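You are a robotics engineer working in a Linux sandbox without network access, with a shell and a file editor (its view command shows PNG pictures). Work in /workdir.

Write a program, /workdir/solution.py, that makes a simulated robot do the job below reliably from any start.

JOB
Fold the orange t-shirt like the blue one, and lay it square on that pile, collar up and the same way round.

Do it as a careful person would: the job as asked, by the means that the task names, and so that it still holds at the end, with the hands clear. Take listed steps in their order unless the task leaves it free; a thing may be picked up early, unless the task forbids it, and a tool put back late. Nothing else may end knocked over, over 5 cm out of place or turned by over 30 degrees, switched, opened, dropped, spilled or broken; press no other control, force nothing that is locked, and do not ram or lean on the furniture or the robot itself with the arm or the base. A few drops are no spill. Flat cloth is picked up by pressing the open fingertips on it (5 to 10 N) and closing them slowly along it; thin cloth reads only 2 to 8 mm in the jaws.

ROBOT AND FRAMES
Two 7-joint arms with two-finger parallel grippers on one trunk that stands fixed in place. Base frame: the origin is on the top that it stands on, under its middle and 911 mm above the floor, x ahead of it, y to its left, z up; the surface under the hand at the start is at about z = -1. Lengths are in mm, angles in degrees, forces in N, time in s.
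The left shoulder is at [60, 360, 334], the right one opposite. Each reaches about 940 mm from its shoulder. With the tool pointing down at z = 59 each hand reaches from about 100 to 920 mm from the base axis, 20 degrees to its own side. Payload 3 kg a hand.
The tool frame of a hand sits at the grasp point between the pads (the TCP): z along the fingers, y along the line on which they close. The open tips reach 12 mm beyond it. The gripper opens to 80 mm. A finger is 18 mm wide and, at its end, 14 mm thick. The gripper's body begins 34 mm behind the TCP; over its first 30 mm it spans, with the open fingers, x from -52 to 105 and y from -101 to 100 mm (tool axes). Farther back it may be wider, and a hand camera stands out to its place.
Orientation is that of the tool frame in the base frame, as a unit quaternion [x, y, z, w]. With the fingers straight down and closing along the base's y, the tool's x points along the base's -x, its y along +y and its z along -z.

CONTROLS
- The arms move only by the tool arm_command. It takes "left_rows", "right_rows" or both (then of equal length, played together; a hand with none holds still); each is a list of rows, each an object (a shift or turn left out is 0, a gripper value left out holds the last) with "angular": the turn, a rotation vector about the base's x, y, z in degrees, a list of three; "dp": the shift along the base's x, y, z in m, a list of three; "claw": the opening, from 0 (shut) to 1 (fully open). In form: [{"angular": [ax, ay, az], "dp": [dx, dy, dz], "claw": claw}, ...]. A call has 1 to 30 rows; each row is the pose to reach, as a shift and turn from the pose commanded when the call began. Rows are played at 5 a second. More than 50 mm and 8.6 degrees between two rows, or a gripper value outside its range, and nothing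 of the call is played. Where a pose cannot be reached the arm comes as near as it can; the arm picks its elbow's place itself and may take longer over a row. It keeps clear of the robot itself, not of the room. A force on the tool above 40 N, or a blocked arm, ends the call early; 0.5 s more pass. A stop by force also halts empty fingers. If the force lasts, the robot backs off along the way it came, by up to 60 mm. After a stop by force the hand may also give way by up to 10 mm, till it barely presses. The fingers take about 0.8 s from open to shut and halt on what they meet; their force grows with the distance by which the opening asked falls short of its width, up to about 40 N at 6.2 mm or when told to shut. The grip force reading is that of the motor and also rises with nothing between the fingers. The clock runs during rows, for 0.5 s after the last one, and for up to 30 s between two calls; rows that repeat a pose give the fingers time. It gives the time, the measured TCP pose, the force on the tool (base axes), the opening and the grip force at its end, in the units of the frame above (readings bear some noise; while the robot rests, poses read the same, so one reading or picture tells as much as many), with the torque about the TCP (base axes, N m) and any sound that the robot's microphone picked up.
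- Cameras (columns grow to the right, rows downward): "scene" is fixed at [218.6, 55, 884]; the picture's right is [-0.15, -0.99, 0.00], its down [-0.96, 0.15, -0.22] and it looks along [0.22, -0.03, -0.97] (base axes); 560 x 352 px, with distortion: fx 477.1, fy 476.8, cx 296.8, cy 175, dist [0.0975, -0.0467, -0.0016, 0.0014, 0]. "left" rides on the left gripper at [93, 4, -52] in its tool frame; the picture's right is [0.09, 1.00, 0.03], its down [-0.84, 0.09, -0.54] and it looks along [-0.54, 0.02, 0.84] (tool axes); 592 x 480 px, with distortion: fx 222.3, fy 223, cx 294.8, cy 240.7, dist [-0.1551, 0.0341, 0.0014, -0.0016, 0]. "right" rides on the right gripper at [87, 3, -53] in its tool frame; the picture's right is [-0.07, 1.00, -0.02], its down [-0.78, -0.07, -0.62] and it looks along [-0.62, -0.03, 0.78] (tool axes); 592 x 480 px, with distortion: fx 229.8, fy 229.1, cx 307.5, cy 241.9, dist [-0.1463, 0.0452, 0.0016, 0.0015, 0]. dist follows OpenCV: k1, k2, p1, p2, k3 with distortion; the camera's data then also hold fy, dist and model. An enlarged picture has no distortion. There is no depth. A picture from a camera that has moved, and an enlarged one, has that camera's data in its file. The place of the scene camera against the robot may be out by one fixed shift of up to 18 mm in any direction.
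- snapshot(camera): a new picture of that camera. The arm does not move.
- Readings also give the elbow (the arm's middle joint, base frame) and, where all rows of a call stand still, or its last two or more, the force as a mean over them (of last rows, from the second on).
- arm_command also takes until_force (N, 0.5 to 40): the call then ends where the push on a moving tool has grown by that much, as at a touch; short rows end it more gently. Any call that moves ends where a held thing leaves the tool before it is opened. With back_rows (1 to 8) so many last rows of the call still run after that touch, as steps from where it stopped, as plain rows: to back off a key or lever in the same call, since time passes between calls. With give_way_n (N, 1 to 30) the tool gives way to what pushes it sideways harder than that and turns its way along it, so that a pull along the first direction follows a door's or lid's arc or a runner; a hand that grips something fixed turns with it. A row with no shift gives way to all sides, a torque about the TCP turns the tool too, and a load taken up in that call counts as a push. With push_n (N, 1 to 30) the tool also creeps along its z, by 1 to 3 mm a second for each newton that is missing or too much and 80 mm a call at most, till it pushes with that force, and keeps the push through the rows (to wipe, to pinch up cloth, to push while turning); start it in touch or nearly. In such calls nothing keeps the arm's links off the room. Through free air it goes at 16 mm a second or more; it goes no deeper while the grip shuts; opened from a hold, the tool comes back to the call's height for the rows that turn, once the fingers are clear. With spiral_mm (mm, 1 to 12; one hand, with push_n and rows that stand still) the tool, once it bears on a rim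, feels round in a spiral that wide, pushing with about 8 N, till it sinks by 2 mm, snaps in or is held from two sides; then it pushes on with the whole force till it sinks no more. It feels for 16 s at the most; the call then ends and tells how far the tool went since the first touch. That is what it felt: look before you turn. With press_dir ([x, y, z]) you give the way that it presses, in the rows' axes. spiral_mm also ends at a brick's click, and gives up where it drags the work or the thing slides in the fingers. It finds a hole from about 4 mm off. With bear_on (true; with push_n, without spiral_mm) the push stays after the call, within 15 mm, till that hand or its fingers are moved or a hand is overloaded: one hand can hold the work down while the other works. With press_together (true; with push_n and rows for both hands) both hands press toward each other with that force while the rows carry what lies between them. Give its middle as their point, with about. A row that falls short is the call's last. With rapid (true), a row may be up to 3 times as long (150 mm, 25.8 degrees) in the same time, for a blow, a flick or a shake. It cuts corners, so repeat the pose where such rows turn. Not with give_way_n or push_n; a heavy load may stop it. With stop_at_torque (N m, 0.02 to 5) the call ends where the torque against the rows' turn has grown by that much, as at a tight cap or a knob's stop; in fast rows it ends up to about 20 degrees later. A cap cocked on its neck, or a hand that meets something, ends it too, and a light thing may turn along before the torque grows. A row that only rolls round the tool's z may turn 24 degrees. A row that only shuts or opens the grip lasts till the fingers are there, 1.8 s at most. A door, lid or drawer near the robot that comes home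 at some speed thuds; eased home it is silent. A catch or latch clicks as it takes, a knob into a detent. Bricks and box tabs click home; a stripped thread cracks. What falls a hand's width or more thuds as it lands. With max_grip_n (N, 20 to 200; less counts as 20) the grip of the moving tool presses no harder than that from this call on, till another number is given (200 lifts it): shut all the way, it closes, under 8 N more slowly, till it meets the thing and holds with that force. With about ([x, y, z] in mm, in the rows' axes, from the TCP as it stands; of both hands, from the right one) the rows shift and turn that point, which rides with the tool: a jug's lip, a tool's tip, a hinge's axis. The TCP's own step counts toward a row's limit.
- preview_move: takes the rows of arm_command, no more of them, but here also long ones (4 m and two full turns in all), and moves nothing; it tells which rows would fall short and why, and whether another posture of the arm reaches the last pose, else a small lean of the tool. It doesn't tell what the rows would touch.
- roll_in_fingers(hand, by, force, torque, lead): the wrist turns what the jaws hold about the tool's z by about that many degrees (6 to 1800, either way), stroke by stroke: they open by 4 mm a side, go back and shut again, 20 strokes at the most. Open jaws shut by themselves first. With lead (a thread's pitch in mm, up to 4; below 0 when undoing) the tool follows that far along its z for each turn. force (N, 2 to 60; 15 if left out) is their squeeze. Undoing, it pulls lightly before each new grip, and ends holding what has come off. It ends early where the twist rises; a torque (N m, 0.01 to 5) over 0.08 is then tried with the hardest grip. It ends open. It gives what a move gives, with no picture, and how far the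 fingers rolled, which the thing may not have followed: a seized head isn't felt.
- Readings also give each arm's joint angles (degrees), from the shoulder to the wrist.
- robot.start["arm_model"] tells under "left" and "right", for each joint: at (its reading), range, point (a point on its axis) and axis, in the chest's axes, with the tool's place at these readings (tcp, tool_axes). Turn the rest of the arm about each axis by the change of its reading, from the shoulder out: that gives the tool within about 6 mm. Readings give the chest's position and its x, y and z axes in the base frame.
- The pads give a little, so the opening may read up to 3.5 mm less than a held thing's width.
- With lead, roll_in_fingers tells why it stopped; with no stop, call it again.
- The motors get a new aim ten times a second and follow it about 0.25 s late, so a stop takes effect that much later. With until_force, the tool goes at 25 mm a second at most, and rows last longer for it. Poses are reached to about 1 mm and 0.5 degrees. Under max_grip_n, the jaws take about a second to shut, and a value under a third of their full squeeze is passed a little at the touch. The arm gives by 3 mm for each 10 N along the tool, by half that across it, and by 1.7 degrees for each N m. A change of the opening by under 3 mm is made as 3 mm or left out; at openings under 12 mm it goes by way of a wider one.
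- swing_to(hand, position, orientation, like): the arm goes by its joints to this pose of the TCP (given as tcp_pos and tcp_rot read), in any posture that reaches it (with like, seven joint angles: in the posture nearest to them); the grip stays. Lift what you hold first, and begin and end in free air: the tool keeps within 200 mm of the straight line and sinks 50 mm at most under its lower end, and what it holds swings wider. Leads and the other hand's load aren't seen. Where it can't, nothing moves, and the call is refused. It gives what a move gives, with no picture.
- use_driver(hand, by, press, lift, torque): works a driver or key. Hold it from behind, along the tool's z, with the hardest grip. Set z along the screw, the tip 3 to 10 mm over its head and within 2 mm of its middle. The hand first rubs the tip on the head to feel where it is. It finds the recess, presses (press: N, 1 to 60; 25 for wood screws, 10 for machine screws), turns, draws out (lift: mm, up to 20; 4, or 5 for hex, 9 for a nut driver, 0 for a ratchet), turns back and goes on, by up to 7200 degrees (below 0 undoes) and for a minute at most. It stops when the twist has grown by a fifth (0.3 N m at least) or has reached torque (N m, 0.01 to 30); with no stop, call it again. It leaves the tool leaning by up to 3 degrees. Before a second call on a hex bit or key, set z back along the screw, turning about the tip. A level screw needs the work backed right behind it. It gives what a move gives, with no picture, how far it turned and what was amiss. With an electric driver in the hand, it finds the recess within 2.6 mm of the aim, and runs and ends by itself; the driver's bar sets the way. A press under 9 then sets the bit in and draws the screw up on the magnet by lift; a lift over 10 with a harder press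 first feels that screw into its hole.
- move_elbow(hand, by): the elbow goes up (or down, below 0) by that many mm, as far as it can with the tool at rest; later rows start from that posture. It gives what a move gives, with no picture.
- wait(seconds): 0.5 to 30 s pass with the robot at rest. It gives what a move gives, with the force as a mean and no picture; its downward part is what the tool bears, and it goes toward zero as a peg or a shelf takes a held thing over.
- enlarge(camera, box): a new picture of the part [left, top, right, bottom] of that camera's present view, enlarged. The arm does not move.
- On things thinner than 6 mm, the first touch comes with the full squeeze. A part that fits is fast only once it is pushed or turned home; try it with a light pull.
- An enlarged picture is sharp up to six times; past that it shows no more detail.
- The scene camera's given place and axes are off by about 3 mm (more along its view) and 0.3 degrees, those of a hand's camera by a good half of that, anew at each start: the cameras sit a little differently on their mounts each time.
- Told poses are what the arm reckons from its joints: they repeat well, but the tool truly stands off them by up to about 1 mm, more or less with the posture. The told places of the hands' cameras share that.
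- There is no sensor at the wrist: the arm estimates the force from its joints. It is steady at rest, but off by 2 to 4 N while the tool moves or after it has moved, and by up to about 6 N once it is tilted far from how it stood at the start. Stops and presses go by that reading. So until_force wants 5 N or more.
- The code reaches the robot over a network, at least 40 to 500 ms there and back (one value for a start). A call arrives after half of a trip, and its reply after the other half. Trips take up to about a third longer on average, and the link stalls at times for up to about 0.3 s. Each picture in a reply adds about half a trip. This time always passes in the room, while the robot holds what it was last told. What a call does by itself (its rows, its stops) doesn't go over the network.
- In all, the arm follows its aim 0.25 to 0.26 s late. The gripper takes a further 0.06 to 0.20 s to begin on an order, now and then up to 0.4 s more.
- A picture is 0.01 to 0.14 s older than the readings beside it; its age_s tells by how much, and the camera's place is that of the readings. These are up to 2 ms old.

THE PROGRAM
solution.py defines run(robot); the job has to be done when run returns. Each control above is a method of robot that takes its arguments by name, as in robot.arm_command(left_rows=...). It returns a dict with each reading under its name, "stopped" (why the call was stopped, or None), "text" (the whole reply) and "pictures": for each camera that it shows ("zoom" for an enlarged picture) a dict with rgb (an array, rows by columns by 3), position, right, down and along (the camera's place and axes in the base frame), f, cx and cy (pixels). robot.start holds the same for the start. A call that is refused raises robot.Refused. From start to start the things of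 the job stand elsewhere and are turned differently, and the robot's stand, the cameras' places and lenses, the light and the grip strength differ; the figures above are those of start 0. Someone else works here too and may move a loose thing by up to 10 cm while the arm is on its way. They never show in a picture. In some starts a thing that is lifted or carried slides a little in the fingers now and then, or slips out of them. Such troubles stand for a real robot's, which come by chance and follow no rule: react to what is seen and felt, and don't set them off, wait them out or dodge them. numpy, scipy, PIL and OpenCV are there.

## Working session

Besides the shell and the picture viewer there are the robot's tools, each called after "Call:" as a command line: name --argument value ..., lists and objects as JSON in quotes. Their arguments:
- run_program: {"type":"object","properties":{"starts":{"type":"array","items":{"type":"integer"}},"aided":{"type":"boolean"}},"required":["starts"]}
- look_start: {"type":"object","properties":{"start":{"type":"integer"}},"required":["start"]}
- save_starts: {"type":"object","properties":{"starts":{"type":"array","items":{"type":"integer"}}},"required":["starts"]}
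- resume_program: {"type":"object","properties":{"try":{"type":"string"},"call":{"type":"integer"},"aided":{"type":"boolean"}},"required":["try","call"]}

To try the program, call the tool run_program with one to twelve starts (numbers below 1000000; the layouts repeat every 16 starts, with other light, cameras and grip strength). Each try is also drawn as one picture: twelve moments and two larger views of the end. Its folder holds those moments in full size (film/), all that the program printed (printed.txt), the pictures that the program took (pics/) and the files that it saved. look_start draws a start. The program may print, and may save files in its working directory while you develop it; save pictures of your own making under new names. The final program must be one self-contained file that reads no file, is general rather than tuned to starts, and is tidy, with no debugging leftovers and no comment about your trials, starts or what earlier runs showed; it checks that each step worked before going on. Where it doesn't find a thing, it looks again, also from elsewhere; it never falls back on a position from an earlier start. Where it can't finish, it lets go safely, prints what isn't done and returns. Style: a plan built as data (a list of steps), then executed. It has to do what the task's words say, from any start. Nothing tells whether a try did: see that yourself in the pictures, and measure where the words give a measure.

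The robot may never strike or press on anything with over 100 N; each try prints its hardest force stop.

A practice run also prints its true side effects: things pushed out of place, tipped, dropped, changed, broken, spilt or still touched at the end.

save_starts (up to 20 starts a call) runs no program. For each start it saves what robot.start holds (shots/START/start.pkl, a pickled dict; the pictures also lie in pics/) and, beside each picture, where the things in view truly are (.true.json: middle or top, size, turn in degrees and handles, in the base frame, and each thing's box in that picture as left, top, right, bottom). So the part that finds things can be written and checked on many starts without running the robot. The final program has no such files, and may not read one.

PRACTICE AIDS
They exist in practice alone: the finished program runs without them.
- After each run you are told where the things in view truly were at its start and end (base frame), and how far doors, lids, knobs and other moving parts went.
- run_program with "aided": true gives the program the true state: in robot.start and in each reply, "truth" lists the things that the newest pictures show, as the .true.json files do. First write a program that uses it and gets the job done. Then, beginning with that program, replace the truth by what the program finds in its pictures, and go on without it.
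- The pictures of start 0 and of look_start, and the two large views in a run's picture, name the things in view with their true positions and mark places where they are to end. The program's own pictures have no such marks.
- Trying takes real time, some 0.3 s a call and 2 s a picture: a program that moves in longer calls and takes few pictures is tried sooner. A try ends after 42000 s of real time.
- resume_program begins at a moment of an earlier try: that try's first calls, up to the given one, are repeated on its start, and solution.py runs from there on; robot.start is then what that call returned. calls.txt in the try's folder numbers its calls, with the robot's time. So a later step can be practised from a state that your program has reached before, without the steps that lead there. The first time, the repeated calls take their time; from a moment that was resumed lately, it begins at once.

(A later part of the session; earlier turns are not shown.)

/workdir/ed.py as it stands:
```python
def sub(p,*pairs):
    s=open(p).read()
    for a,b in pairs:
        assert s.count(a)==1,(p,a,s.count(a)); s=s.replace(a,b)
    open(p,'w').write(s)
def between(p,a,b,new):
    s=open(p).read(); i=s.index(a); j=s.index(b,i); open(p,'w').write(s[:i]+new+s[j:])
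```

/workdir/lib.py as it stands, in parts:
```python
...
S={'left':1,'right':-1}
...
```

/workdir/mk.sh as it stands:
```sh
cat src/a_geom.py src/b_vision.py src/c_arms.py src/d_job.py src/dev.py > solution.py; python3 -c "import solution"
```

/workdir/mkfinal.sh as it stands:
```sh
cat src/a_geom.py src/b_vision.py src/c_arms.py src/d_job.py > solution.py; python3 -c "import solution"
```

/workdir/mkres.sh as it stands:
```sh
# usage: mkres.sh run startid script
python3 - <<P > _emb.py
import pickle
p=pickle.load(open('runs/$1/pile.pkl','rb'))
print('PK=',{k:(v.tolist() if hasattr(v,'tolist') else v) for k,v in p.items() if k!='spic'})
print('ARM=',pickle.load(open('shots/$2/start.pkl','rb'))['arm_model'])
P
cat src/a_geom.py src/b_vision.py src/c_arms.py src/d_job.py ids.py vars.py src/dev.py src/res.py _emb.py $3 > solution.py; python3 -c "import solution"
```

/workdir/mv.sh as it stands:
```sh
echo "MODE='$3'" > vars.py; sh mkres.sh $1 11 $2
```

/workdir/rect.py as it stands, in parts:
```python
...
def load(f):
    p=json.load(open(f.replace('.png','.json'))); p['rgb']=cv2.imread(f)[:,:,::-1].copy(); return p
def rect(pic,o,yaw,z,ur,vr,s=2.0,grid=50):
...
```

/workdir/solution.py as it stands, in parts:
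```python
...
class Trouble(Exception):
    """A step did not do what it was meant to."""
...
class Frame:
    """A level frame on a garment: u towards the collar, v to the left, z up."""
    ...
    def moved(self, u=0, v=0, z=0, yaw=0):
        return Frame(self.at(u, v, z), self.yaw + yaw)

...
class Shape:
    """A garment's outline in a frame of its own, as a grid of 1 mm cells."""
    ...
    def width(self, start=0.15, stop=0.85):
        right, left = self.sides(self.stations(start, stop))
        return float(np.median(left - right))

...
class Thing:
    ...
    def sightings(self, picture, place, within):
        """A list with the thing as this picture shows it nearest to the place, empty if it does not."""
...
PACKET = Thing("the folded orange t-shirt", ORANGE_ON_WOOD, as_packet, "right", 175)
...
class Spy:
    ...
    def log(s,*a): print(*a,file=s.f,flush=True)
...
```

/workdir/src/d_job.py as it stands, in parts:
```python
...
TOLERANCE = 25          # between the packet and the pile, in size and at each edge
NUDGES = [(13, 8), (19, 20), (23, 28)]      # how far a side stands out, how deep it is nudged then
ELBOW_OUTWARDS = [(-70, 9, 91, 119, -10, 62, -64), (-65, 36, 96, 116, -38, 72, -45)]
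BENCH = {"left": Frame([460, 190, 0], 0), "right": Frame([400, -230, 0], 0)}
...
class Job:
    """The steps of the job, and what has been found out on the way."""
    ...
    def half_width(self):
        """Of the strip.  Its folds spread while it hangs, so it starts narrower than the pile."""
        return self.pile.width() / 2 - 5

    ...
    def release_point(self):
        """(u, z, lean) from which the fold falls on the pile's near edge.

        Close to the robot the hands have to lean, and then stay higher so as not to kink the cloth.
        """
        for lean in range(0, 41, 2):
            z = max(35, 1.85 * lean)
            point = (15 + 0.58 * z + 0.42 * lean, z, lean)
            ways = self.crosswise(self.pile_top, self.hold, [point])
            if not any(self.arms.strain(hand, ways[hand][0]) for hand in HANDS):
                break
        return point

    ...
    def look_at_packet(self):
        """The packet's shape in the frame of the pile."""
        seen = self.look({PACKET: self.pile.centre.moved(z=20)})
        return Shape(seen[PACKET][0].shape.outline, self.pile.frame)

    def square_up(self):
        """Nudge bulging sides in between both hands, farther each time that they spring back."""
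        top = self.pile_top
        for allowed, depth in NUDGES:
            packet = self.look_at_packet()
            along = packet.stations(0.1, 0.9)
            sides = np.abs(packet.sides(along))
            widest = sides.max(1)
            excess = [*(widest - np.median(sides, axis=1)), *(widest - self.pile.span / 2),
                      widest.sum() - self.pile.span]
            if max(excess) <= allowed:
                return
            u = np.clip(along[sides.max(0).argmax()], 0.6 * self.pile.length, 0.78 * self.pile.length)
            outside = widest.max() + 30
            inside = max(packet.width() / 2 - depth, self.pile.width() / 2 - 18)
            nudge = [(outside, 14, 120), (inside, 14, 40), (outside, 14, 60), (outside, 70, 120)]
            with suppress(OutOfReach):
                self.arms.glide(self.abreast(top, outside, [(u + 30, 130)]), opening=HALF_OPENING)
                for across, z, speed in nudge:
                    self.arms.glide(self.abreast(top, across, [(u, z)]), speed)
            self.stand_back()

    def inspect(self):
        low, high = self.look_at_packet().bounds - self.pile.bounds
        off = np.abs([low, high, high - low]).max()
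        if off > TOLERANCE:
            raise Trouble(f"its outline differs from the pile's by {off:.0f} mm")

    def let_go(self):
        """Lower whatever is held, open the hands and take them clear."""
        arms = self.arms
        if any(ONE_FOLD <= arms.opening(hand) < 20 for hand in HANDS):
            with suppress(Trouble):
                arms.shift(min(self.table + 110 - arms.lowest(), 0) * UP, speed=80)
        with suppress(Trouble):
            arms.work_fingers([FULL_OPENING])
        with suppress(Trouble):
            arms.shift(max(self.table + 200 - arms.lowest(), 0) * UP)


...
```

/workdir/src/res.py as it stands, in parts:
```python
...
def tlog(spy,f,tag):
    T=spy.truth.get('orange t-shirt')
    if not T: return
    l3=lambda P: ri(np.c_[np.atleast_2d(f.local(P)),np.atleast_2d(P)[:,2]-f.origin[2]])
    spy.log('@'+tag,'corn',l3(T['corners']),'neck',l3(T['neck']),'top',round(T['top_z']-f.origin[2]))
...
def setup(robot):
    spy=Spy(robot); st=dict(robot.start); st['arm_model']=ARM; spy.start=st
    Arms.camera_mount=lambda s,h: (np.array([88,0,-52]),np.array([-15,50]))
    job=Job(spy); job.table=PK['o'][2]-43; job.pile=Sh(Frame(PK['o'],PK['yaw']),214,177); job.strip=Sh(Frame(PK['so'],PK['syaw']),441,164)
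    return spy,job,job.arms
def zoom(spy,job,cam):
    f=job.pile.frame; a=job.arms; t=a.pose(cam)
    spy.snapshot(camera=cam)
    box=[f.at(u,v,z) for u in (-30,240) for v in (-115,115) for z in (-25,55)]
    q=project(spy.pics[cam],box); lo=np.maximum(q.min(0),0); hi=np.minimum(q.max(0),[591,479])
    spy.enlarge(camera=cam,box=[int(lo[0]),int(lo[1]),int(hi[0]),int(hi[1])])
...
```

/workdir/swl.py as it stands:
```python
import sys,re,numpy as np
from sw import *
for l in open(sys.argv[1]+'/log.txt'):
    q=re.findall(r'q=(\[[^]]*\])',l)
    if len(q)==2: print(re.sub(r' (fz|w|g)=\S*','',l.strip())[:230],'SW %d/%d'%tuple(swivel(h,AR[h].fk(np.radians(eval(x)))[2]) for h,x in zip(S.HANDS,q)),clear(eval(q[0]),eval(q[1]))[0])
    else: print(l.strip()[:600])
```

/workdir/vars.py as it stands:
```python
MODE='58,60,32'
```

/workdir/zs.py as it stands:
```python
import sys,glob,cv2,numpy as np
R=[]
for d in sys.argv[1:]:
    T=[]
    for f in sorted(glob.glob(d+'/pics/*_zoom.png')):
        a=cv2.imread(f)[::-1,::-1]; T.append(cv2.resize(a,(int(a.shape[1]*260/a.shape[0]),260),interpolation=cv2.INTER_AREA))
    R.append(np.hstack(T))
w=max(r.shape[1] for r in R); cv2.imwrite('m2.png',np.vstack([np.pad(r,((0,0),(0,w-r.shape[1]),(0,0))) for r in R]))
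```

View /workdir/m1.png

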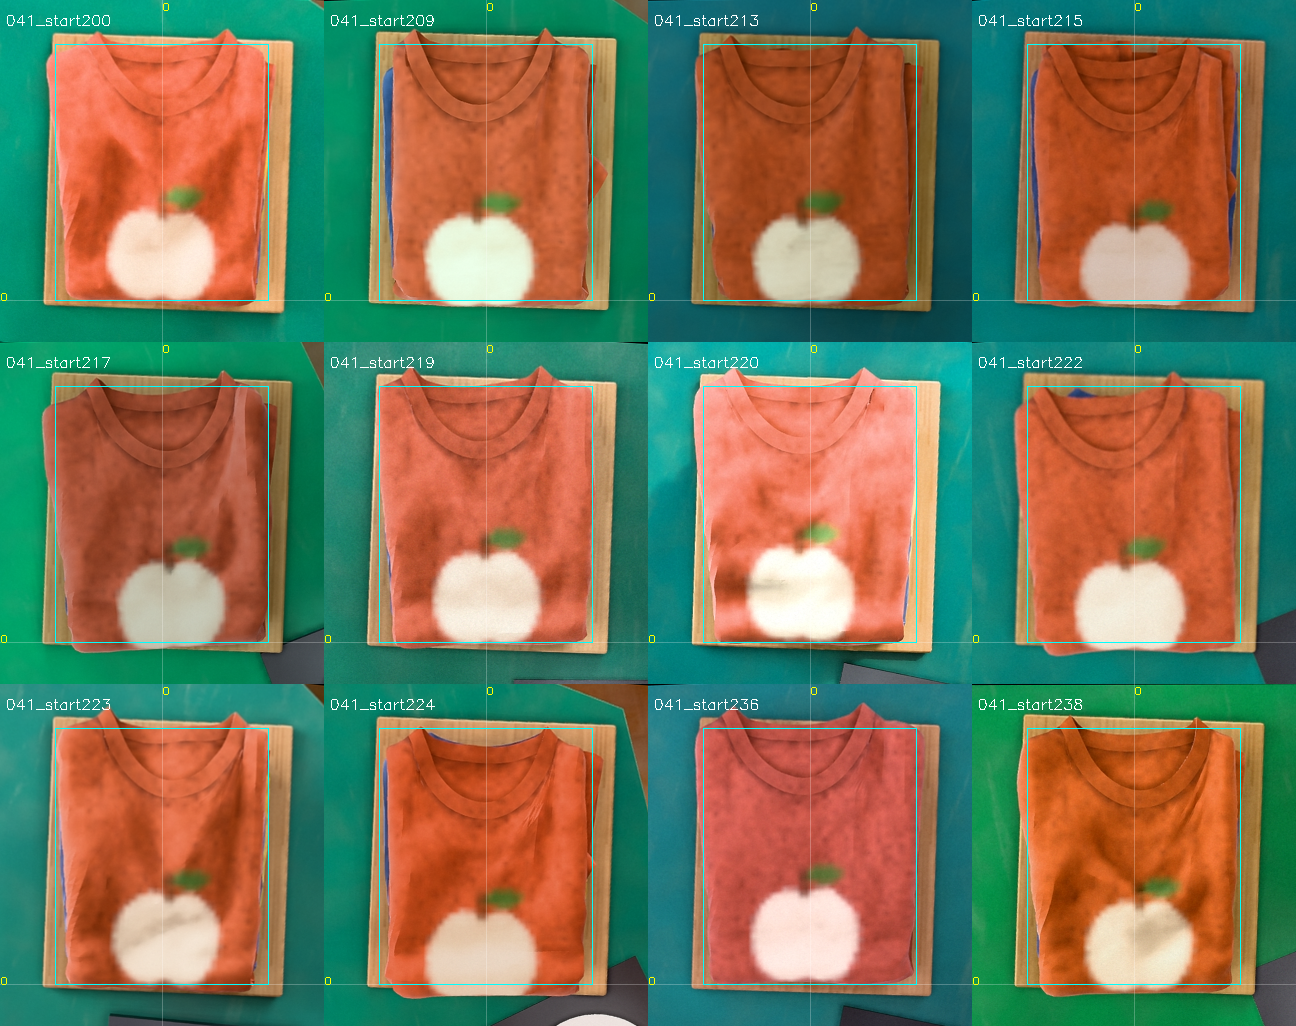

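```bash
cd /workdir && cp -r src src_v5 && python3 - <<'P'
from ed import *
sub('src/d_job.py',
("(15 + 0.58 * z + 0.42 * lean, z, lean)","(11 + 0.66 * z + 0.33 * lean, z, lean)"),
("self.pile.width() / 2 - 5","self.pile.width() / 2 - 4"),
("NUDGES = [(13, 8), (19, 20), (23, 28)]      # how far a side stands out, how deep it is nudged then\n",
 "STICKING_OUT = 15       # allowed for a corner beyond the packet's side\nNUDGES = [(0.6, 8), (0.8, 20), (0.95, 28)]      # from which misfit on, and how deep\n"))
between('src/d_job.py',"    def square_up(self):","            nudge = [",'''    def misfit(self, packet):
        """The worst fault of the packet's sides as a share of what is allowed, and its u."""
        along = np.linspace(0.1, 0.9, 100) * self.pile.length
        sides = np.abs(packet.sides(along))
        beyond = sides - self.pile.span / 2
        too_wide = beyond + beyond[::-1].max(1, keepdims=True).clip(0)
        sticking_out = sides - np.percentile(sides, 70, axis=1, keepdims=True)
        faults = np.maximum(too_wide / TOLERANCE, sticking_out / STICKING_OUT).max(0)
        return faults.max(), along[faults.argmax()]

    def square_up(self):
        """Nudge bulging sides in between both hands, farther each time that they spring back."""
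        top = self.pile_top
        for allowed, depth in NUDGES:
            packet = self.look_at_packet()
            misfit, u = self.misfit(packet)
            if misfit <= allowed:
                return
            u = np.clip(u, 0.6 * self.pile.length, 0.78 * self.pile.length)
            outside = packet.span / 2 + 30
            inside = max(packet.width() / 2 - depth, self.pile.width() / 2 - 18)
''')
between('src/d_job.py',"    def inspect(self):","    def let_go",'''    def inspect(self):
        packet = self.look_at_packet()
        low, high = packet.bounds - self.pile.bounds
        off = np.abs([low, high, high - low]).max()
        if off > TOLERANCE:
            raise Trouble(f"its outline differs from the pile's by {off:.0f} mm")
        if self.misfit(packet)[0] > 1:
            raise Trouble("a part of it sticks out")

''')
P
sh mk.sh; python3 - <<'P'
import glob,pickle,numpy as np,types
from rect import load
import solution as S
for d in sorted(glob.glob('runs/03[234]*')+glob.glob('runs/041*')):
    p=pickle.load(open(d+'/pile.pkl','rb')); f=S.Frame(p['o'],p['yaw']); n=open(d+'/log.txt').read().count('@packet'); o=[]
    j=types.SimpleNamespace(pile=types.SimpleNamespace(length=214,span=181))
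    for fn in sorted(glob.glob(d+'/pics/*_right.png'))[-n:-1]:
        g=S.PACKET.sightings(load(fn),f.moved(u=107,z=20),200)[0]; o.append('%.2f@%d'%S.Job.misfit(j,S.Shape(g.shape.outline,f)))
    print(d[5:],*o,end=' | ')
P
cat > x7.py <<'P'
def run(robot):
    spy,job,a=setup(robot); job.pile.span=181
    m0=job.misfit
    def m(p): r=m0(p); spy.log('@misfit',r,p.grid.shape); zoom(spy,job,'right'); tlog(spy,job.pile.frame,''); return r
    job.misfit=m
    job.square_up(); m(job.look_at_packet())
P
sh mv.sh 041_start209 x7.py x
```

```text
032_start160 0.54@173 0.26@177 | 032_start162 0.62@152 0.22@128 | 032_start163 0.20@189 | 032_start166 0.84@170 0.60@170 0.33@180 | 032_start168 0.33@182 | 032_start169 0.20@177 | 032_start170 0.27@185 | 032_start171 | 032_start173 0.53@190 | 032_start174 0.27@178 | 032_start175 1.32@161 1.00@163 0.54@151 | 033_start171 0.80@138 0.58@154 0.30@106 | 033_start177 0.33@178 | 033_start180 0.64@170 0.20@147 | 033_start181 0.20@158 | 033_start183 0.60@189 0.47@185 | 033_start187 0.52@163 0.13@171 | 033_start188 0.92@163 0.36@135 0.13@183 | 033_start189 0.31@180 | 033_start190 0.52@164 | 033_start191 0.53@173 0.40@171 | 033_start192 0.51@171 | 034_start187 0.50@180 0.27@156 | 034_start188 0.20@135 | 034_start194 0.33@185 | 034_start195 0.20@163 | 034_start196 0.32@114 | 034_start198 0.20@170 | 034_start200 0.40@189 0.33@187 0.33@24 | 034_start201 0.53@177 | 034_start205 0.47@178 | 034_start206 0.14@135 | 034_start207 0.46@123 | 034_start208 0.31@173 | 041_start200 0.33@180 | 041_start209 0.60@104 | 041_start213 0.28@177 | 041_start215 0.27@182 | 041_start217 0.44@175 | 041_start219 0.13@166 | 041_start220 0.14@183 | 041_start222 0.30@170 | 041_start223 0.27@182 | 041_start224 0.47@183 | 041_start236 0.32@156 | 041_start238 0.33@182 | 
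```

Call:
resume_program --try "041_start209" --call 50 --aided true

```text
start 209: the program ran to its end; ended at 108 s after 8 calls; force stops 0; side effects: none; picture: runs/042_start209/film.png
truly, at the start (base frame, mm): orange t-shirt middle [531.0, 129.0, -4.0], its own corners (two of the hem, then the upper outer ends) [[342.0, 344.0, -5.0], [267.0, 19.0, -4.0], [585.0, -142.0, -4.0], [699.0, 349.0, -4.0]], the middle of its top edge [728.0, 83.0, -5.0], 100% lying open; oregano shaker middle [540.0, 583.0, 40.0], turned 34.0 degrees; cider vinegar bottle middle [923.0, -65.0, 101.0], turned 179.0 degrees; splint basket middle [736.0, 507.0, 36.0], turned -98.0 degrees; folded blue t-shirt middle [379.0, -262.0, 31.0]; folded yellow t-shirt middle [372.0, -268.0, 11.0]; linen board middle [377.0, -266.0, -2.0], turned -101.0 degrees
truly, at the end (base frame, mm): orange t-shirt middle [365.0, -264.0, 52.0], its own corners (two of the hem, then the upper outer ends) [[469.0, -276.0, 52.0], [464.0, -309.0, 56.0], [407.0, -209.0, 54.0], [371.0, -355.0, 50.0]], the middle of its top edge [479.0, -273.0, 54.0], 26% lying open; folded blue t-shirt middle [378.0, -262.0, 30.0]; folded yellow t-shirt middle [372.0, -268.0, 11.0]; linen board middle [377.0, -266.0, -2.0], turned -101.0 degrees
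```

```bash
cd /workdir && grep '^@' runs/042*/log.txt; grep -c "out of reach" runs/042*/log.txt; python3 zs.py runs/042*
```

```text
@misfit (np.float64(0.6), np.float64(102.67676767676767)) (228, 182)
@ corn [[194, -92, 13], [206, 75, 22], [-2, 75, 6], [2, -85, 13]] neck [[208, 4, 16]] top 35
@misfit (np.float64(0.7333333333333333), np.float64(106.13535353535353)) (229, 182)
@ corn [[194, -92, 13], [206, 75, 22], [-2, 75, 6], [2, -85, 13]] neck [[208, 4, 16]] top 35
0
```

View /workdir/m2.png

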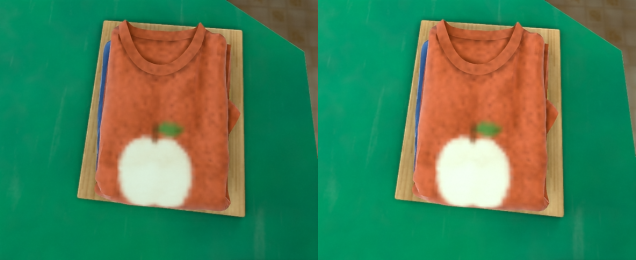

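```bash
cd /workdir && sed -i 's/    m0=job.misfit/    NUDGES[0]=(.4,8); m0=job.misfit/' x7.py && sh mv.sh 041_start209 x7.py x
```

```text
(no output)
```

Call:
resume_program --try "041_start209" --call 50 --aided true

```text
start 209: the program ran to its end; ended at 127 s after 18 calls; force stops 0; side effects: none; picture: runs/043_start209/film.png
truly, at the start (base frame, mm): orange t-shirt middle [531.0, 129.0, -4.0], its own corners (two of the hem, then the upper outer ends) [[342.0, 344.0, -5.0], [267.0, 19.0, -4.0], [585.0, -142.0, -4.0], [699.0, 349.0, -4.0]], the middle of its top edge [728.0, 83.0, -5.0], 100% lying open; oregano shaker middle [540.0, 583.0, 40.0], turned 34.0 degrees; cider vinegar bottle middle [923.0, -65.0, 101.0], turned 179.0 degrees; splint basket middle [736.0, 507.0, 36.0], turned -98.0 degrees; folded blue t-shirt middle [379.0, -262.0, 31.0]; folded yellow t-shirt middle [372.0, -268.0, 11.0]; linen board middle [377.0, -266.0, -2.0], turned -101.0 degrees
truly, at the end (base frame, mm): orange t-shirt middle [365.0, -261.0, 53.0], its own corners (two of the hem, then the upper outer ends) [[468.0, -274.0, 59.0], [465.0, -298.0, 62.0], [405.0, -208.0, 54.0], [375.0, -341.0, 49.0]], the middle of its top edge [479.0, -270.0, 58.0], 24% lying open; folded blue t-shirt middle [378.0, -262.0, 30.0]; folded yellow t-shirt middle [372.0, -267.0, 11.0]; linen board middle [377.0, -266.0, -2.0], turned -101.0 degrees
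```

```bash
cd /workdir && sed -i 's/(.4,8)/(.2,8)/' x7.py && sh mv.sh 041_start224 x7.py x
```

```text
(no output)
```

Call:
resume_program --try "041_start224" --call 50 --aided true

```text
start 224: the program ran to its end; ended at 126 s after 18 calls; force stops 0; side effects: none; picture: runs/044_start224/film.png
truly, at the start (base frame, mm): orange t-shirt middle [419.0, 2.0, 1.0], its own corners (two of the hem, then the upper outer ends) [[226.0, 212.0, 1.0], [158.0, -114.0, 1.0], [479.0, -269.0, 2.0], [582.0, 225.0, 2.0]], the middle of its top edge [617.0, -40.0, 1.0], 100% lying open; cider vinegar bottle middle [799.0, -216.0, 106.0], turned 175.0 degrees; splint basket middle [729.0, 423.0, 42.0], turned -102.0 degrees; spreader disc middle [877.0, 32.0, 9.0], turned 10.0 degrees
truly, at the end (base frame, mm): orange t-shirt middle [290.0, -355.0, 57.0], its own corners (two of the hem, then the upper outer ends) [[398.0, -389.0, 57.0], [377.0, -444.0, 57.0], [339.0, -306.0, 62.0], [275.0, -438.0, 65.0]], the middle of its top edge [390.0, -401.0, 57.0], 24% lying open; folded blue t-shirt middle [308.0, -364.0, 35.0]; folded yellow t-shirt middle [301.0, -367.0, 16.0]; linen board middle [306.0, -367.0, 3.0], turned -118.0 degrees; splint basket middle [729.0, 423.0, 42.0], turned -102.0 degrees
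```

```bash
cd /workdir && for d in runs/04[34]*; do python3 swl.py $d | cut -c1-170; done; python3 zs.py runs/04[34]*
```

```text
#1 t=105.6 L [460 220 320] q=[-95, 41, 122, 140, -37, 70, 4] R [ 446 -271  341] q=[2, -16, 7, 132, 8, 81, 15] SW 39/-2 318
@misfit (np.float64(0.6), np.float64(102.67676767676767)) (228, 182)
@ corn [[194, -92, 13], [206, 75, 22], [-2, 75, 6], [2, -85, 13]] neck [[208, 4, 16]] top 35
#5 t=109.8 L [ 449 -140  172] q=[-12, 47, 64, 116, -44, 36, -23] R [ 409 -398  172] q=[6, -17, -14, 164, -8, 32, -82] SW 41/4 180
#6 t=111.8 L [ 420 -136   56] q=[-1, 53, 49, 117, -57, 22, -15] R [ 380 -394   57] q=[8, 7, -10, 168, 14, 5, -97] SW 38/-1 144
#7 t=114.5 L [ 411 -192   57] q=[7, 57, 49, 108, -54, 26, -14] R [ 388 -337   57] q=[17, 7, -10, 167, 10, 7, -85] SW 40/-1 68
#8 t=116.5 L [ 419 -135   57] q=[-1, 53, 50, 117, -57, 23, -15] R [ 380 -394   57] q=[7, 7, -9, 168, 13, 5, -96] SW 38/-1 136
#9 t=118.2 L [ 419 -136  112] q=[-7, 48, 57, 120, -51, 28, -18] R [ 380 -394  113] q=[12, -9, -20, 170, -9, 20, -80] SW 38/3 173
#10 t=122.4 L [460 220 320] q=[-98, 38, 124, 140, -34, 68, 2] R [ 422 -267  212] q=[8, -19, 7, 159, 3, 40, 21] SW 35/-2 301
#11 t=124.1 L [460 220 320] q=[-98, 38, 124, 140, -34, 68, 2] R [ 445 -272  342] q=[7, -17, 3, 133, 6, 80, 16] SW 35/-1 314
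@misfit (np.float64(0.26666666666666666), np.float64(31.775757575757577)) (226, 167)
@ corn [[200, -73, 29], [206, 77, 19], [-2, 76, 5], [4, -84, 12]] neck [[208, 7, 20]] top 38
#15 t=126.1 L [460 220 320] q=[-98, 38, 124, 140, -34, 68, 2] R [ 446 -271  341] q=[7, -16, 3, 133, 6, 81, 17] SW 35/0 314
@misfit (np.float64(0.26666666666666666), np.float64(26.58787878787879)) (227, 166)
@ corn [[200, -73, 29], [206, 77, 19], [-2, 76, 5], [4, -84, 12]] neck [[208, 7, 20]] top 38
#1 t=106.4 L [460 220 320] q=[-98, 39, 124, 140, -35, 68, 2] R [ 368 -392  348] q=[-17, -33, 7, 146, 8, 84, 12] SW 36/-4 441
@misfit (np.float64(0.4666666666666667), np.float64(182.22424242424242)) (226, 185)
@ corn [[195, 83, 14], [-5, 74, 7], [-6, -79, 3], [188, -98, 11]] neck [[199, 2, 13]] top 35
#5 t=110.3 L [ 443 -287  179] q=[15, 60, 58, 83, -39, 52, -42] R [ 331 -516  179] q=[-11, -26, -23, 170, -18, 37, -82] SW 47/10 166
#6 t=112.2 L [ 416 -273   63] q=[17, 65, 51, 89, -44, 39, -39] R [ 305 -504   63] q=[-2, 1, -28, 170, -1, 17, -93] SW 45/0 136
#7 t=114.6 L [ 394 -321   63] q=[25, 69, 50, 80, -42, 41, -38] R [ 328 -455   63] q=[3, 1, -22, 170, 5, 18, -88] SW 46/0 54
#8 t=116.6 L [ 416 -273   64] q=[17, 66, 51, 89, -45, 39, -39] R [ 304 -504   64] q=[-3, 1, -27, 170, 1, 18, -95] SW 46/0 138
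#9 t=118.2 L [ 416 -273  119] q=[14, 61, 55, 91, -42, 43, -39] R [ 304 -504  119] q=[-7, -14, -27, 170, -14, 34, -85] SW 45/6 157
#10 t=122.3 L [460 220 320] q=[-102, 36, 126, 141, -31, 66, -1] R [ 346 -382  219] q=[-10, -36, 6, 170, 7, 51, 16] SW 32/-3 401
#11 t=123.9 L [460 220 320] q=[-102, 36, 126, 141, -31, 66, -1] R [ 368 -392  348] q=[-11, -33, 2, 146, 6, 84, 14] SW 32/-1 444
@misfit (np.float64(0.4666666666666667), np.float64(99.21818181818182)) (226, 179)
@ corn [[194, 80, 29], [-5, 74, 6], [-6, -79, 3], [192, -83, 21]] neck [[199, 2, 13]] top 41
#15 t=125.5 L [460 220 320] q=[-102, 36, 126, 141, -31, 66, -1] R [ 368 -392  348] q=[-11, -32, 2, 145, 6, 84, 14] SW 32/-1 445
@misfit (np.float64(0.4), np.float64(100.94747474747476)) (227, 178)
@ corn [[194, 80, 29], [-5, 74, 6], [-6, -79, 3], [192, -83, 21]] neck [[199, 2, 13]] top 41
```

View /workdir/m2.png

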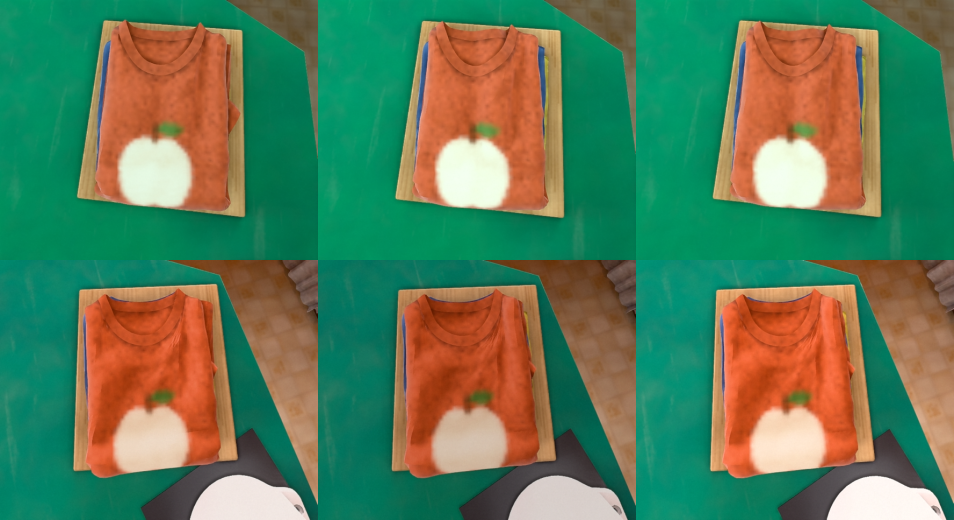

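```bash
cd /workdir && python3 - <<'P'
from ed import *
sub('src/d_job.py',
("[(0.6, 8), (0.8, 20), (0.95, 28)]      #","[(0.7, 8), (0.85, 18), (1, 26)]        #"),
("            inside = max(packet.width() / 2 - depth, self.pile.width() / 2 - 18)\n",
 "            inside = max(packet.width() / 2 - depth, self.pile.width() / 2 - min(depth, 18))\n"))
P
sh mk.sh && python3 fake.py 024_start28 12 2>&1 | head -1; sh mkfinal.sh; python3 -m pyflakes solution.py 2>&1 | head; awk 'length>110' solution.py; wc -l solution.py; grep -nE "open\(|pickle|truth|start [0-9]|print" solution.py; sed -n '/^# -* job/,/^class Job/p;/# Folding in half/,$p' solution.py; sed -n '/    def glide/,/^# -* job/p' solution.py
```

```text
The orange t-shirt lies folded on the pile.
python3.13: No module named pyflakes
930 solution.py
270:    """The patch as a finished packet, whose print may run over its edge, or None."""
675:        """A place within the shirt's own footprint, off the pile and in the right arm's reach."""
923:            print(f"Could not {step.aim}: {trouble}.")
927:                print("Not done: " + "; ".join(step.aim for step in PLAN[index:]) + ".")
930:    print("The orange t-shirt lies folded on the pile.")
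# ----------------------------------------------------------------------- job

ONE_FOLD = 1.5          # the jaws read at least this with cloth in them
ALL_LAYERS = 6          # and this with the folded-under sides as well
CAUGHT = 0.8            # N m on the wrist from a sleeve that is levered at and holds fast
MOVED = 22              # a thing that lies this far from where it was seen has been moved
TOLERANCE = 25          # between the packet and the pile, in size and at each edge
STICKING_OUT = 15       # allowed for a corner beyond the packet's side
NUDGES = [(0.7, 8), (0.85, 18), (1, 26)]        # from which misfit on, and how deep
ELBOW_OUTWARDS = [(-70, 9, 91, 119, -10, 62, -64), (-65, 36, 96, 116, -38, 72, -45)]
BENCH = {"left": Frame([460, 190, 0], 0), "right": Frame([400, -230, 0], 0)}
SEARCH_VIEWS = [(0, 0), (70, 0), (-50, 60), (30, -110), (120, 90), (0, 200), (0, -200)]
CLOSE_VIEWS = [(0, 0), (30, -70), (-30, 70), (-60, -20), (60, 30)]
STEREO_VIEWS = [(0, 95), (0, -75), (45, 130), (-45, -20), (-50, 60), (50, -110)]


class Job:
    # Folding in half

    @property
    def crease(self):
        return self.on_table(self.strip.centre).moved(u=3)

    @property
    def hold(self):
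        """How far to either side of its middle the hands hold the strip."""
        return self.strip.width(0.4, 0.6) / 2 - 16

    @property
    def hanging(self):
        """How far the halves hang below the hands."""
        return self.strip.length / 2 - 23

    @property
    def pile_top(self):
        return self.pile.frame.moved(z=5)

    @staticmethod
    def crosswise(frame, across, points):
        """Ways through (u, z, lean): one hand so far to each side, with its camera outwards.

        The left hand leans away from the right one, which keeps the wrists apart.
        """
        upright = {"left": turn(frame.u, -20) * turn(UP, frame.yaw - 90) * FINGERS_DOWN,
                   "right": turn(UP, frame.yaw + 90) * FINGERS_DOWN}
        return {hand: [Pose(frame.at(u, SIDE[hand] * across, z), upright[hand]).leaned(frame.v, lean)
                       for u, z, lean in points] for hand in HANDS}

    def abreast(self, frame, across, points):
        """Like crosswise through (u, z), with each hand leaning as its arm needs."""
        return self.arms.eased(self.crosswise(frame, across, [(u, z, 0) for u, z in points]), frame.v)

    def make_room(self):
        """With its elbow swung outwards, the left arm keeps well clear of the right one."""
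        pose = Pose(BENCH["left"].at(120, 0, 330), turn(UP, -90) * FINGERS_DOWN)
        self.arms.glide({"left": [pose]})
        for posture in ELBOW_OUTWARDS:
            self.arms.swing("left", pose, posture)

    def pinch_middle(self):
        self.arms.glide(self.abreast(self.crease, self.hold + 48, [(0, 220)]))
        self.confirm(self.strip, STRIP)
        self.arms.glide(self.crosswise(self.crease.moved(v=2), self.hold - 2, [(0, 70, 0), (0, 30, 0)]))
        thickness, self.thickness = self.thickness, ONE_FOLD     # a second pinch settles for less
        self.arms.pinch(FULL_OPENING, thickness)

    def bring_to_pile(self):
        self.carry(self.abreast(self.crease, self.hold, [(0, 60), (0, self.hanging + 90)]), speed=110)
        for _ in range(3):
            over = [(self.pile.length + 45, self.hanging + 50)]
            self.carry(self.abreast(self.pile_top, self.hold, over), speed=150)
            before, self.pile = self.pile, self.whereabouts(self.pile, PILE)
            if self.pile is before:
                return
        raise Trouble("the pile does not stay in one place")

    def release_point(self):
        """(u, z, lean) from which the fold falls on the pile's near edge.

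        Close to the robot the hands have to lean, and then stay higher so as not to kink the cloth.
        """
        for lean in range(0, 41, 2):
            z = max(35, 1.85 * lean)
            point = (11 + 0.66 * z + 0.33 * lean, z, lean)
            ways = self.crosswise(self.pile_top, self.hold, [point])
            if not any(self.arms.strain(hand, ways[hand][0]) for hand in HANDS):
                break
        return point

    def lay(self):
        """Hang the ends over the pile's far edge, and draw the fold to its near edge."""
        top, far = self.pile_top, self.pile.length
        u, z, lean = self.release_point()
        first = self.abreast(top, self.hold, [(far + 45, self.hanging - 14), (far - 20, self.hanging - 26)])
        last = self.crosswise(top, self.hold, [(110, 125, 0.65 * lean), (u + 18, z + 35, 0.95 * lean),
                                               (u, z, lean)])
        with suppress(OutOfReach):
            self.carry({hand: first[hand] + last[hand] for hand in HANDS}, speed=75)
        short = max(self.arms.gap(hand, last[hand][-1]) for hand in HANDS)
        if short > TOLERANCE:
            raise Trouble(f"the hands ended {short:.0f} mm short of the pile's near edge")

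    def release(self):
        self.arms.work_fingers([28])
        self.arms.shift(self.arms.pose("right").rotation.apply([0, 0, -60]))
        self.stand_back()

    def stand_back(self):
        """Park the left hand over its own side of the bench and the right one over the pile."""
        arms, top = self.arms, self.pile_top
        away = 80 * top.u + 100 * UP
        parked = Pose(BENCH["left"].at(0, 30, 320), turn(UP, -45) * FINGERS_DOWN)
        with suppress(OutOfReach):
            arms.glide({"left": [arms.pose("left").shifted(away + 150 * top.v), parked],
                        "right": [arms.pose("right").shifted(away), self.over_pile(150, 0, 170)]},
                       opening=FULL_OPENING)

    # Tidying the packet

    def over_pile(self, u, v, z):
        """The right hand's pose at this place, leaning as its arm needs."""
        top = self.pile_top
        upright = Pose(top.at(u, v, z), turn(UP, top.yaw) * FINGERS_DOWN)
        return self.arms.eased({"right": [upright]}, top.v)["right"][0]

    def pat(self):
        """Settle the fold with the open fingertips."""
        for v in (22, -22):
            low = self.over_pile(30, v, 20)
            high = low.shifted(8 * self.pile_top.u + 40 * UP)
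            with suppress(OutOfReach):
                self.arms.glide({"right": [high]}, opening=FULL_OPENING)
                self.arms.glide({"right": [low]}, speed=25, until_force=6)
                self.arms.glide({"right": [high]}, speed=100)
        self.arms.glide({"right": [self.over_pile(150, 0, 170)]})

    def look_at_packet(self):
        """The packet's shape in the frame of the pile."""
        seen = self.look({PACKET: self.pile.centre.moved(z=20)})
        return Shape(seen[PACKET][0].shape.outline, self.pile.frame)

    def misfit(self, packet):
        """The worst fault of the packet's sides as a share of what is allowed, and its u."""
        along = np.linspace(0.1, 0.9, 100) * self.pile.length
        sides = np.abs(packet.sides(along))
        beyond = sides - self.pile.span / 2
        too_wide = beyond + beyond[::-1].max(1, keepdims=True).clip(0)
        sticking_out = sides - np.percentile(sides, 70, axis=1, keepdims=True)
        faults = np.maximum(too_wide / TOLERANCE, sticking_out / STICKING_OUT).max(0)
        return faults.max(), along[faults.argmax()]

    def square_up(self):
        """Nudge bulging sides in between both hands, farther each time that they spring back."""
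        top = self.pile_top
        for allowed, depth in NUDGES:
            packet = self.look_at_packet()
            misfit, u = self.misfit(packet)
            if misfit <= allowed:
                return
            u = np.clip(u, 0.6 * self.pile.length, 0.78 * self.pile.length)
            outside = packet.span / 2 + 30
            inside = max(packet.width() / 2 - depth, self.pile.width() / 2 - min(depth, 18))
            nudge = [(outside, 14, 120), (inside, 14, 40), (outside, 14, 60), (outside, 70, 120)]
            with suppress(OutOfReach):
                self.arms.glide(self.abreast(top, outside, [(u + 30, 130)]), opening=HALF_OPENING)
                for across, z, speed in nudge:
                    self.arms.glide(self.abreast(top, across, [(u, z)]), speed)
            self.stand_back()

    def inspect(self):
        packet = self.look_at_packet()
        low, high = packet.bounds - self.pile.bounds
        off = np.abs([low, high, high - low]).max()
        if off > TOLERANCE:
            raise Trouble(f"its outline differs from the pile's by {off:.0f} mm")
        if self.misfit(packet)[0] > 1:
            raise Trouble("a part of it sticks out")

    def let_go(self):
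        """Lower whatever is held, open the hands and take them clear."""
        arms = self.arms
        if any(ONE_FOLD <= arms.opening(hand) < 20 for hand in HANDS):
            with suppress(Trouble):
                arms.shift(min(self.table + 110 - arms.lowest(), 0) * UP, speed=80)
        with suppress(Trouble):
            arms.work_fingers([FULL_OPENING])
        with suppress(Trouble):
            arms.shift(max(self.table + 200 - arms.lowest(), 0) * UP)


# ---------------------------------------------------------------------- plan

@dataclass(frozen=True)
class Step:
    aim: str
    action: Callable
    retry_from: Callable = None     # the step to go back to after trouble, if that can help


PLAN = [
    Step("find the orange t-shirt and the pile", Job.search),
    Step("measure both", Job.measure, retry_from=Job.search),
    Step("free the sleeve from what it touches", Job.free_sleeve, retry_from=Job.search),
    Step("pinch the t-shirt at shoulder and hem", Job.pinch_side, retry_from=Job.search),
    Step("fold its sides under", Job.fold_sides, retry_from=Job.search),
    Step("check the side folds", Job.measure_strip),
    Step("make room for the hands to work side by side", Job.make_room, retry_from=Job.measure_strip),
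    Step("pinch it across its middle", Job.pinch_middle, retry_from=Job.measure_strip),
    Step("bring it to the pile", Job.bring_to_pile, retry_from=Job.measure_strip),
    Step("lay it on the pile, folded in half", Job.lay),
    Step("let go of it", Job.release),
    Step("pat the fold flat", Job.pat),
    Step("square up its sides", Job.square_up),
    Step("confirm that it lies square on the pile", Job.inspect),
]
RETRIES = 4


def run(robot):
    job = Job(robot)
    actions = [step.action for step in PLAN]
    index = retries = 0
    while index < len(PLAN):
        step = PLAN[index]
        try:
            step.action(job)
            index += 1
        except Trouble as trouble:
            print(f"Could not {step.aim}: {trouble}.")
            job.let_go()
            retries += 1
            if not step.retry_from or retries > RETRIES:
                print("Not done: " + "; ".join(step.aim for step in PLAN[index:]) + ".")
                return
            index = actions.index(step.retry_from)
    print("The orange t-shirt lies folded on the pile.")
    def glide(self, ways, speed=230, opening=None, **options):
        """Move through waypoints."""
        paths = self.sampled(ways, speed)
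        count = len(next(iter(paths.values())))
        for first in range(0, count, self.ROWS_PER_CALL):
            self.command({hand: path[first:first + self.ROWS_PER_CALL] for hand, path in paths.items()},
                         None if opening is None else [opening] * count, **options)
            if self.state["stopped"]:
                return

    def shift(self, by, speed=120, hands=HANDS, **options):
        self.glide({hand: [self.pose(hand).shifted(by)] for hand in hands}, speed, **options)

    def work_fingers(self, openings, hands=HANDS, **options):
        self.command({hand: [self.pose(hand)] * len(openings) for hand in hands}, openings, **options)

    def rub_fingers(self, start, end, hands):
        """Move the fingers from one opening to another while their tips press down."""
        self.work_fingers([start] * 5 + list(np.linspace(start, end, 6)), hands, push_n=8.5)

    def pinch(self, opening, thickness, hands=HANDS):
        """Pinch up the cloth under the hands.  A pinch that is too thin is smoothed out again."""
        self.shift(-35 * UP, 25, hands, until_force=6)
        self.rub_fingers(opening, 0, hands)
        if min(self.opening(hand) for hand in hands) < thickness:
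            self.rub_fingers(0, opening, hands)
            raise Trouble("a hand caught too little cloth")

    def swing(self, hand, pose, posture):
        """Go to the pose in a posture near to these joint angles, if the arm can."""
        with suppress(self.robot.Refused):
            self.state = self.robot.swing_to(hand=hand, position=pose.position.tolist(),
                                             orientation=pose.rotation.as_quat().tolist(), like=list(posture))



# ----------------------------------------------------------------------- job
```

```bash
cd /workdir && python3 - <<'P'
from ed import *
s=open('src/d_job.py').read()
if 'joint angles on its way' not in s:
    sub('src/d_job.py',
    ("ELBOW_OUTWARDS = [(-70, 9, 91, 119, -10, 62, -64), (-65, 36, 96, 116, -38, 72, -45)]\n",
     "ELBOW_OUTWARDS = [(-70, 9, 91, 119, -10, 62, -64),      # the left arm's joint angles on its way\n                  (-65, 36, 96, 116, -38, 72, -45)]     # and at its end\n"),
    ("(1, 26)]        #","(1, 26)]                #"))
s=open('src/c_arms.py').read(); open('src/c_arms.py','w').write(s.rstrip('\n')+'\n')
P
sh mkfinal.sh; python3 - <<'P'
import re,ast
s=open('/workdir/solution.py').read()
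print('triple blanks',s.count('\n\n\n\n'))
t=ast.parse(s)
names=[n.name for n in ast.walk(t) if isinstance(n,(ast.FunctionDef,ast.ClassDef))]+[x.id for n in t.body if isinstance(n,ast.Assign) for x in n.targets]
print('unused',[n for n in names if len(re.findall(r'\b'+n+r'\b',s))<2])
P
cat > fin.py <<'P'
# measures the last packet picture of clean runs against the pile frame known for that layout
import glob,sys,pickle,numpy as np,cv2,types
from rect import load,rect
import solution as S
lay={}
for f in glob.glob('runs/03[234]*/pile.pkl')+glob.glob('runs/041*/pile.pkl'):
    p=pickle.load(open(f,'rb')); lay.setdefault(int(f.split('start')[1].split('/')[0])%16,[]).append([*p['o'],p['yaw']])
T=[]
for d in sys.argv[1:]:
    m=np.mean(lay[int(d.split('start')[1])%16],0); f=S.Frame(m[:3],m[3]); pic=load(sorted(glob.glob(d+'/pics/*_right.png'))[-1])
    sh=S.Shape(S.PACKET.sightings(pic,f.moved(u=107,z=20),200)[0].shape.outline,f)
    sd=np.abs(sh.sides(np.linspace(21,193,100)))
    print(d[5:],'edges',(sh.bounds-[[-1,-90],[214,90]]).round().astype(int).ravel(),'size',np.subtract(sh.grid.shape,(216,181)),'out',(sd.max(1)-np.percentile(sd,70,axis=1)).round())
    s=1.2; im=rect(pic,m[:3],m[3],m[2]+18,(-35,250),(-135,135),s,grid=1000)
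    cv2.rectangle(im,(int((135-88.5)*s),int((250-213)*s)),(int((135+88.5)*s),int(250*s)),(255,255,0),1)
    cv2.putText(im,d[5:],(5,25),0,.5,(255,255,255)); T.append(im)
while len(T)%4: T.append(T[0]*0)
cv2.imwrite('m1.png',np.vstack([np.hstack(T[i:i+4]) for i in range(0,len(T),4)]))
P
md5sum solution.py; ls runs | tail -2
```

```text
triple blanks 0
unused []
6e03e0a2ad485f2d3a593e0f93abaf12  solution.py
043_start209
044_start224
```

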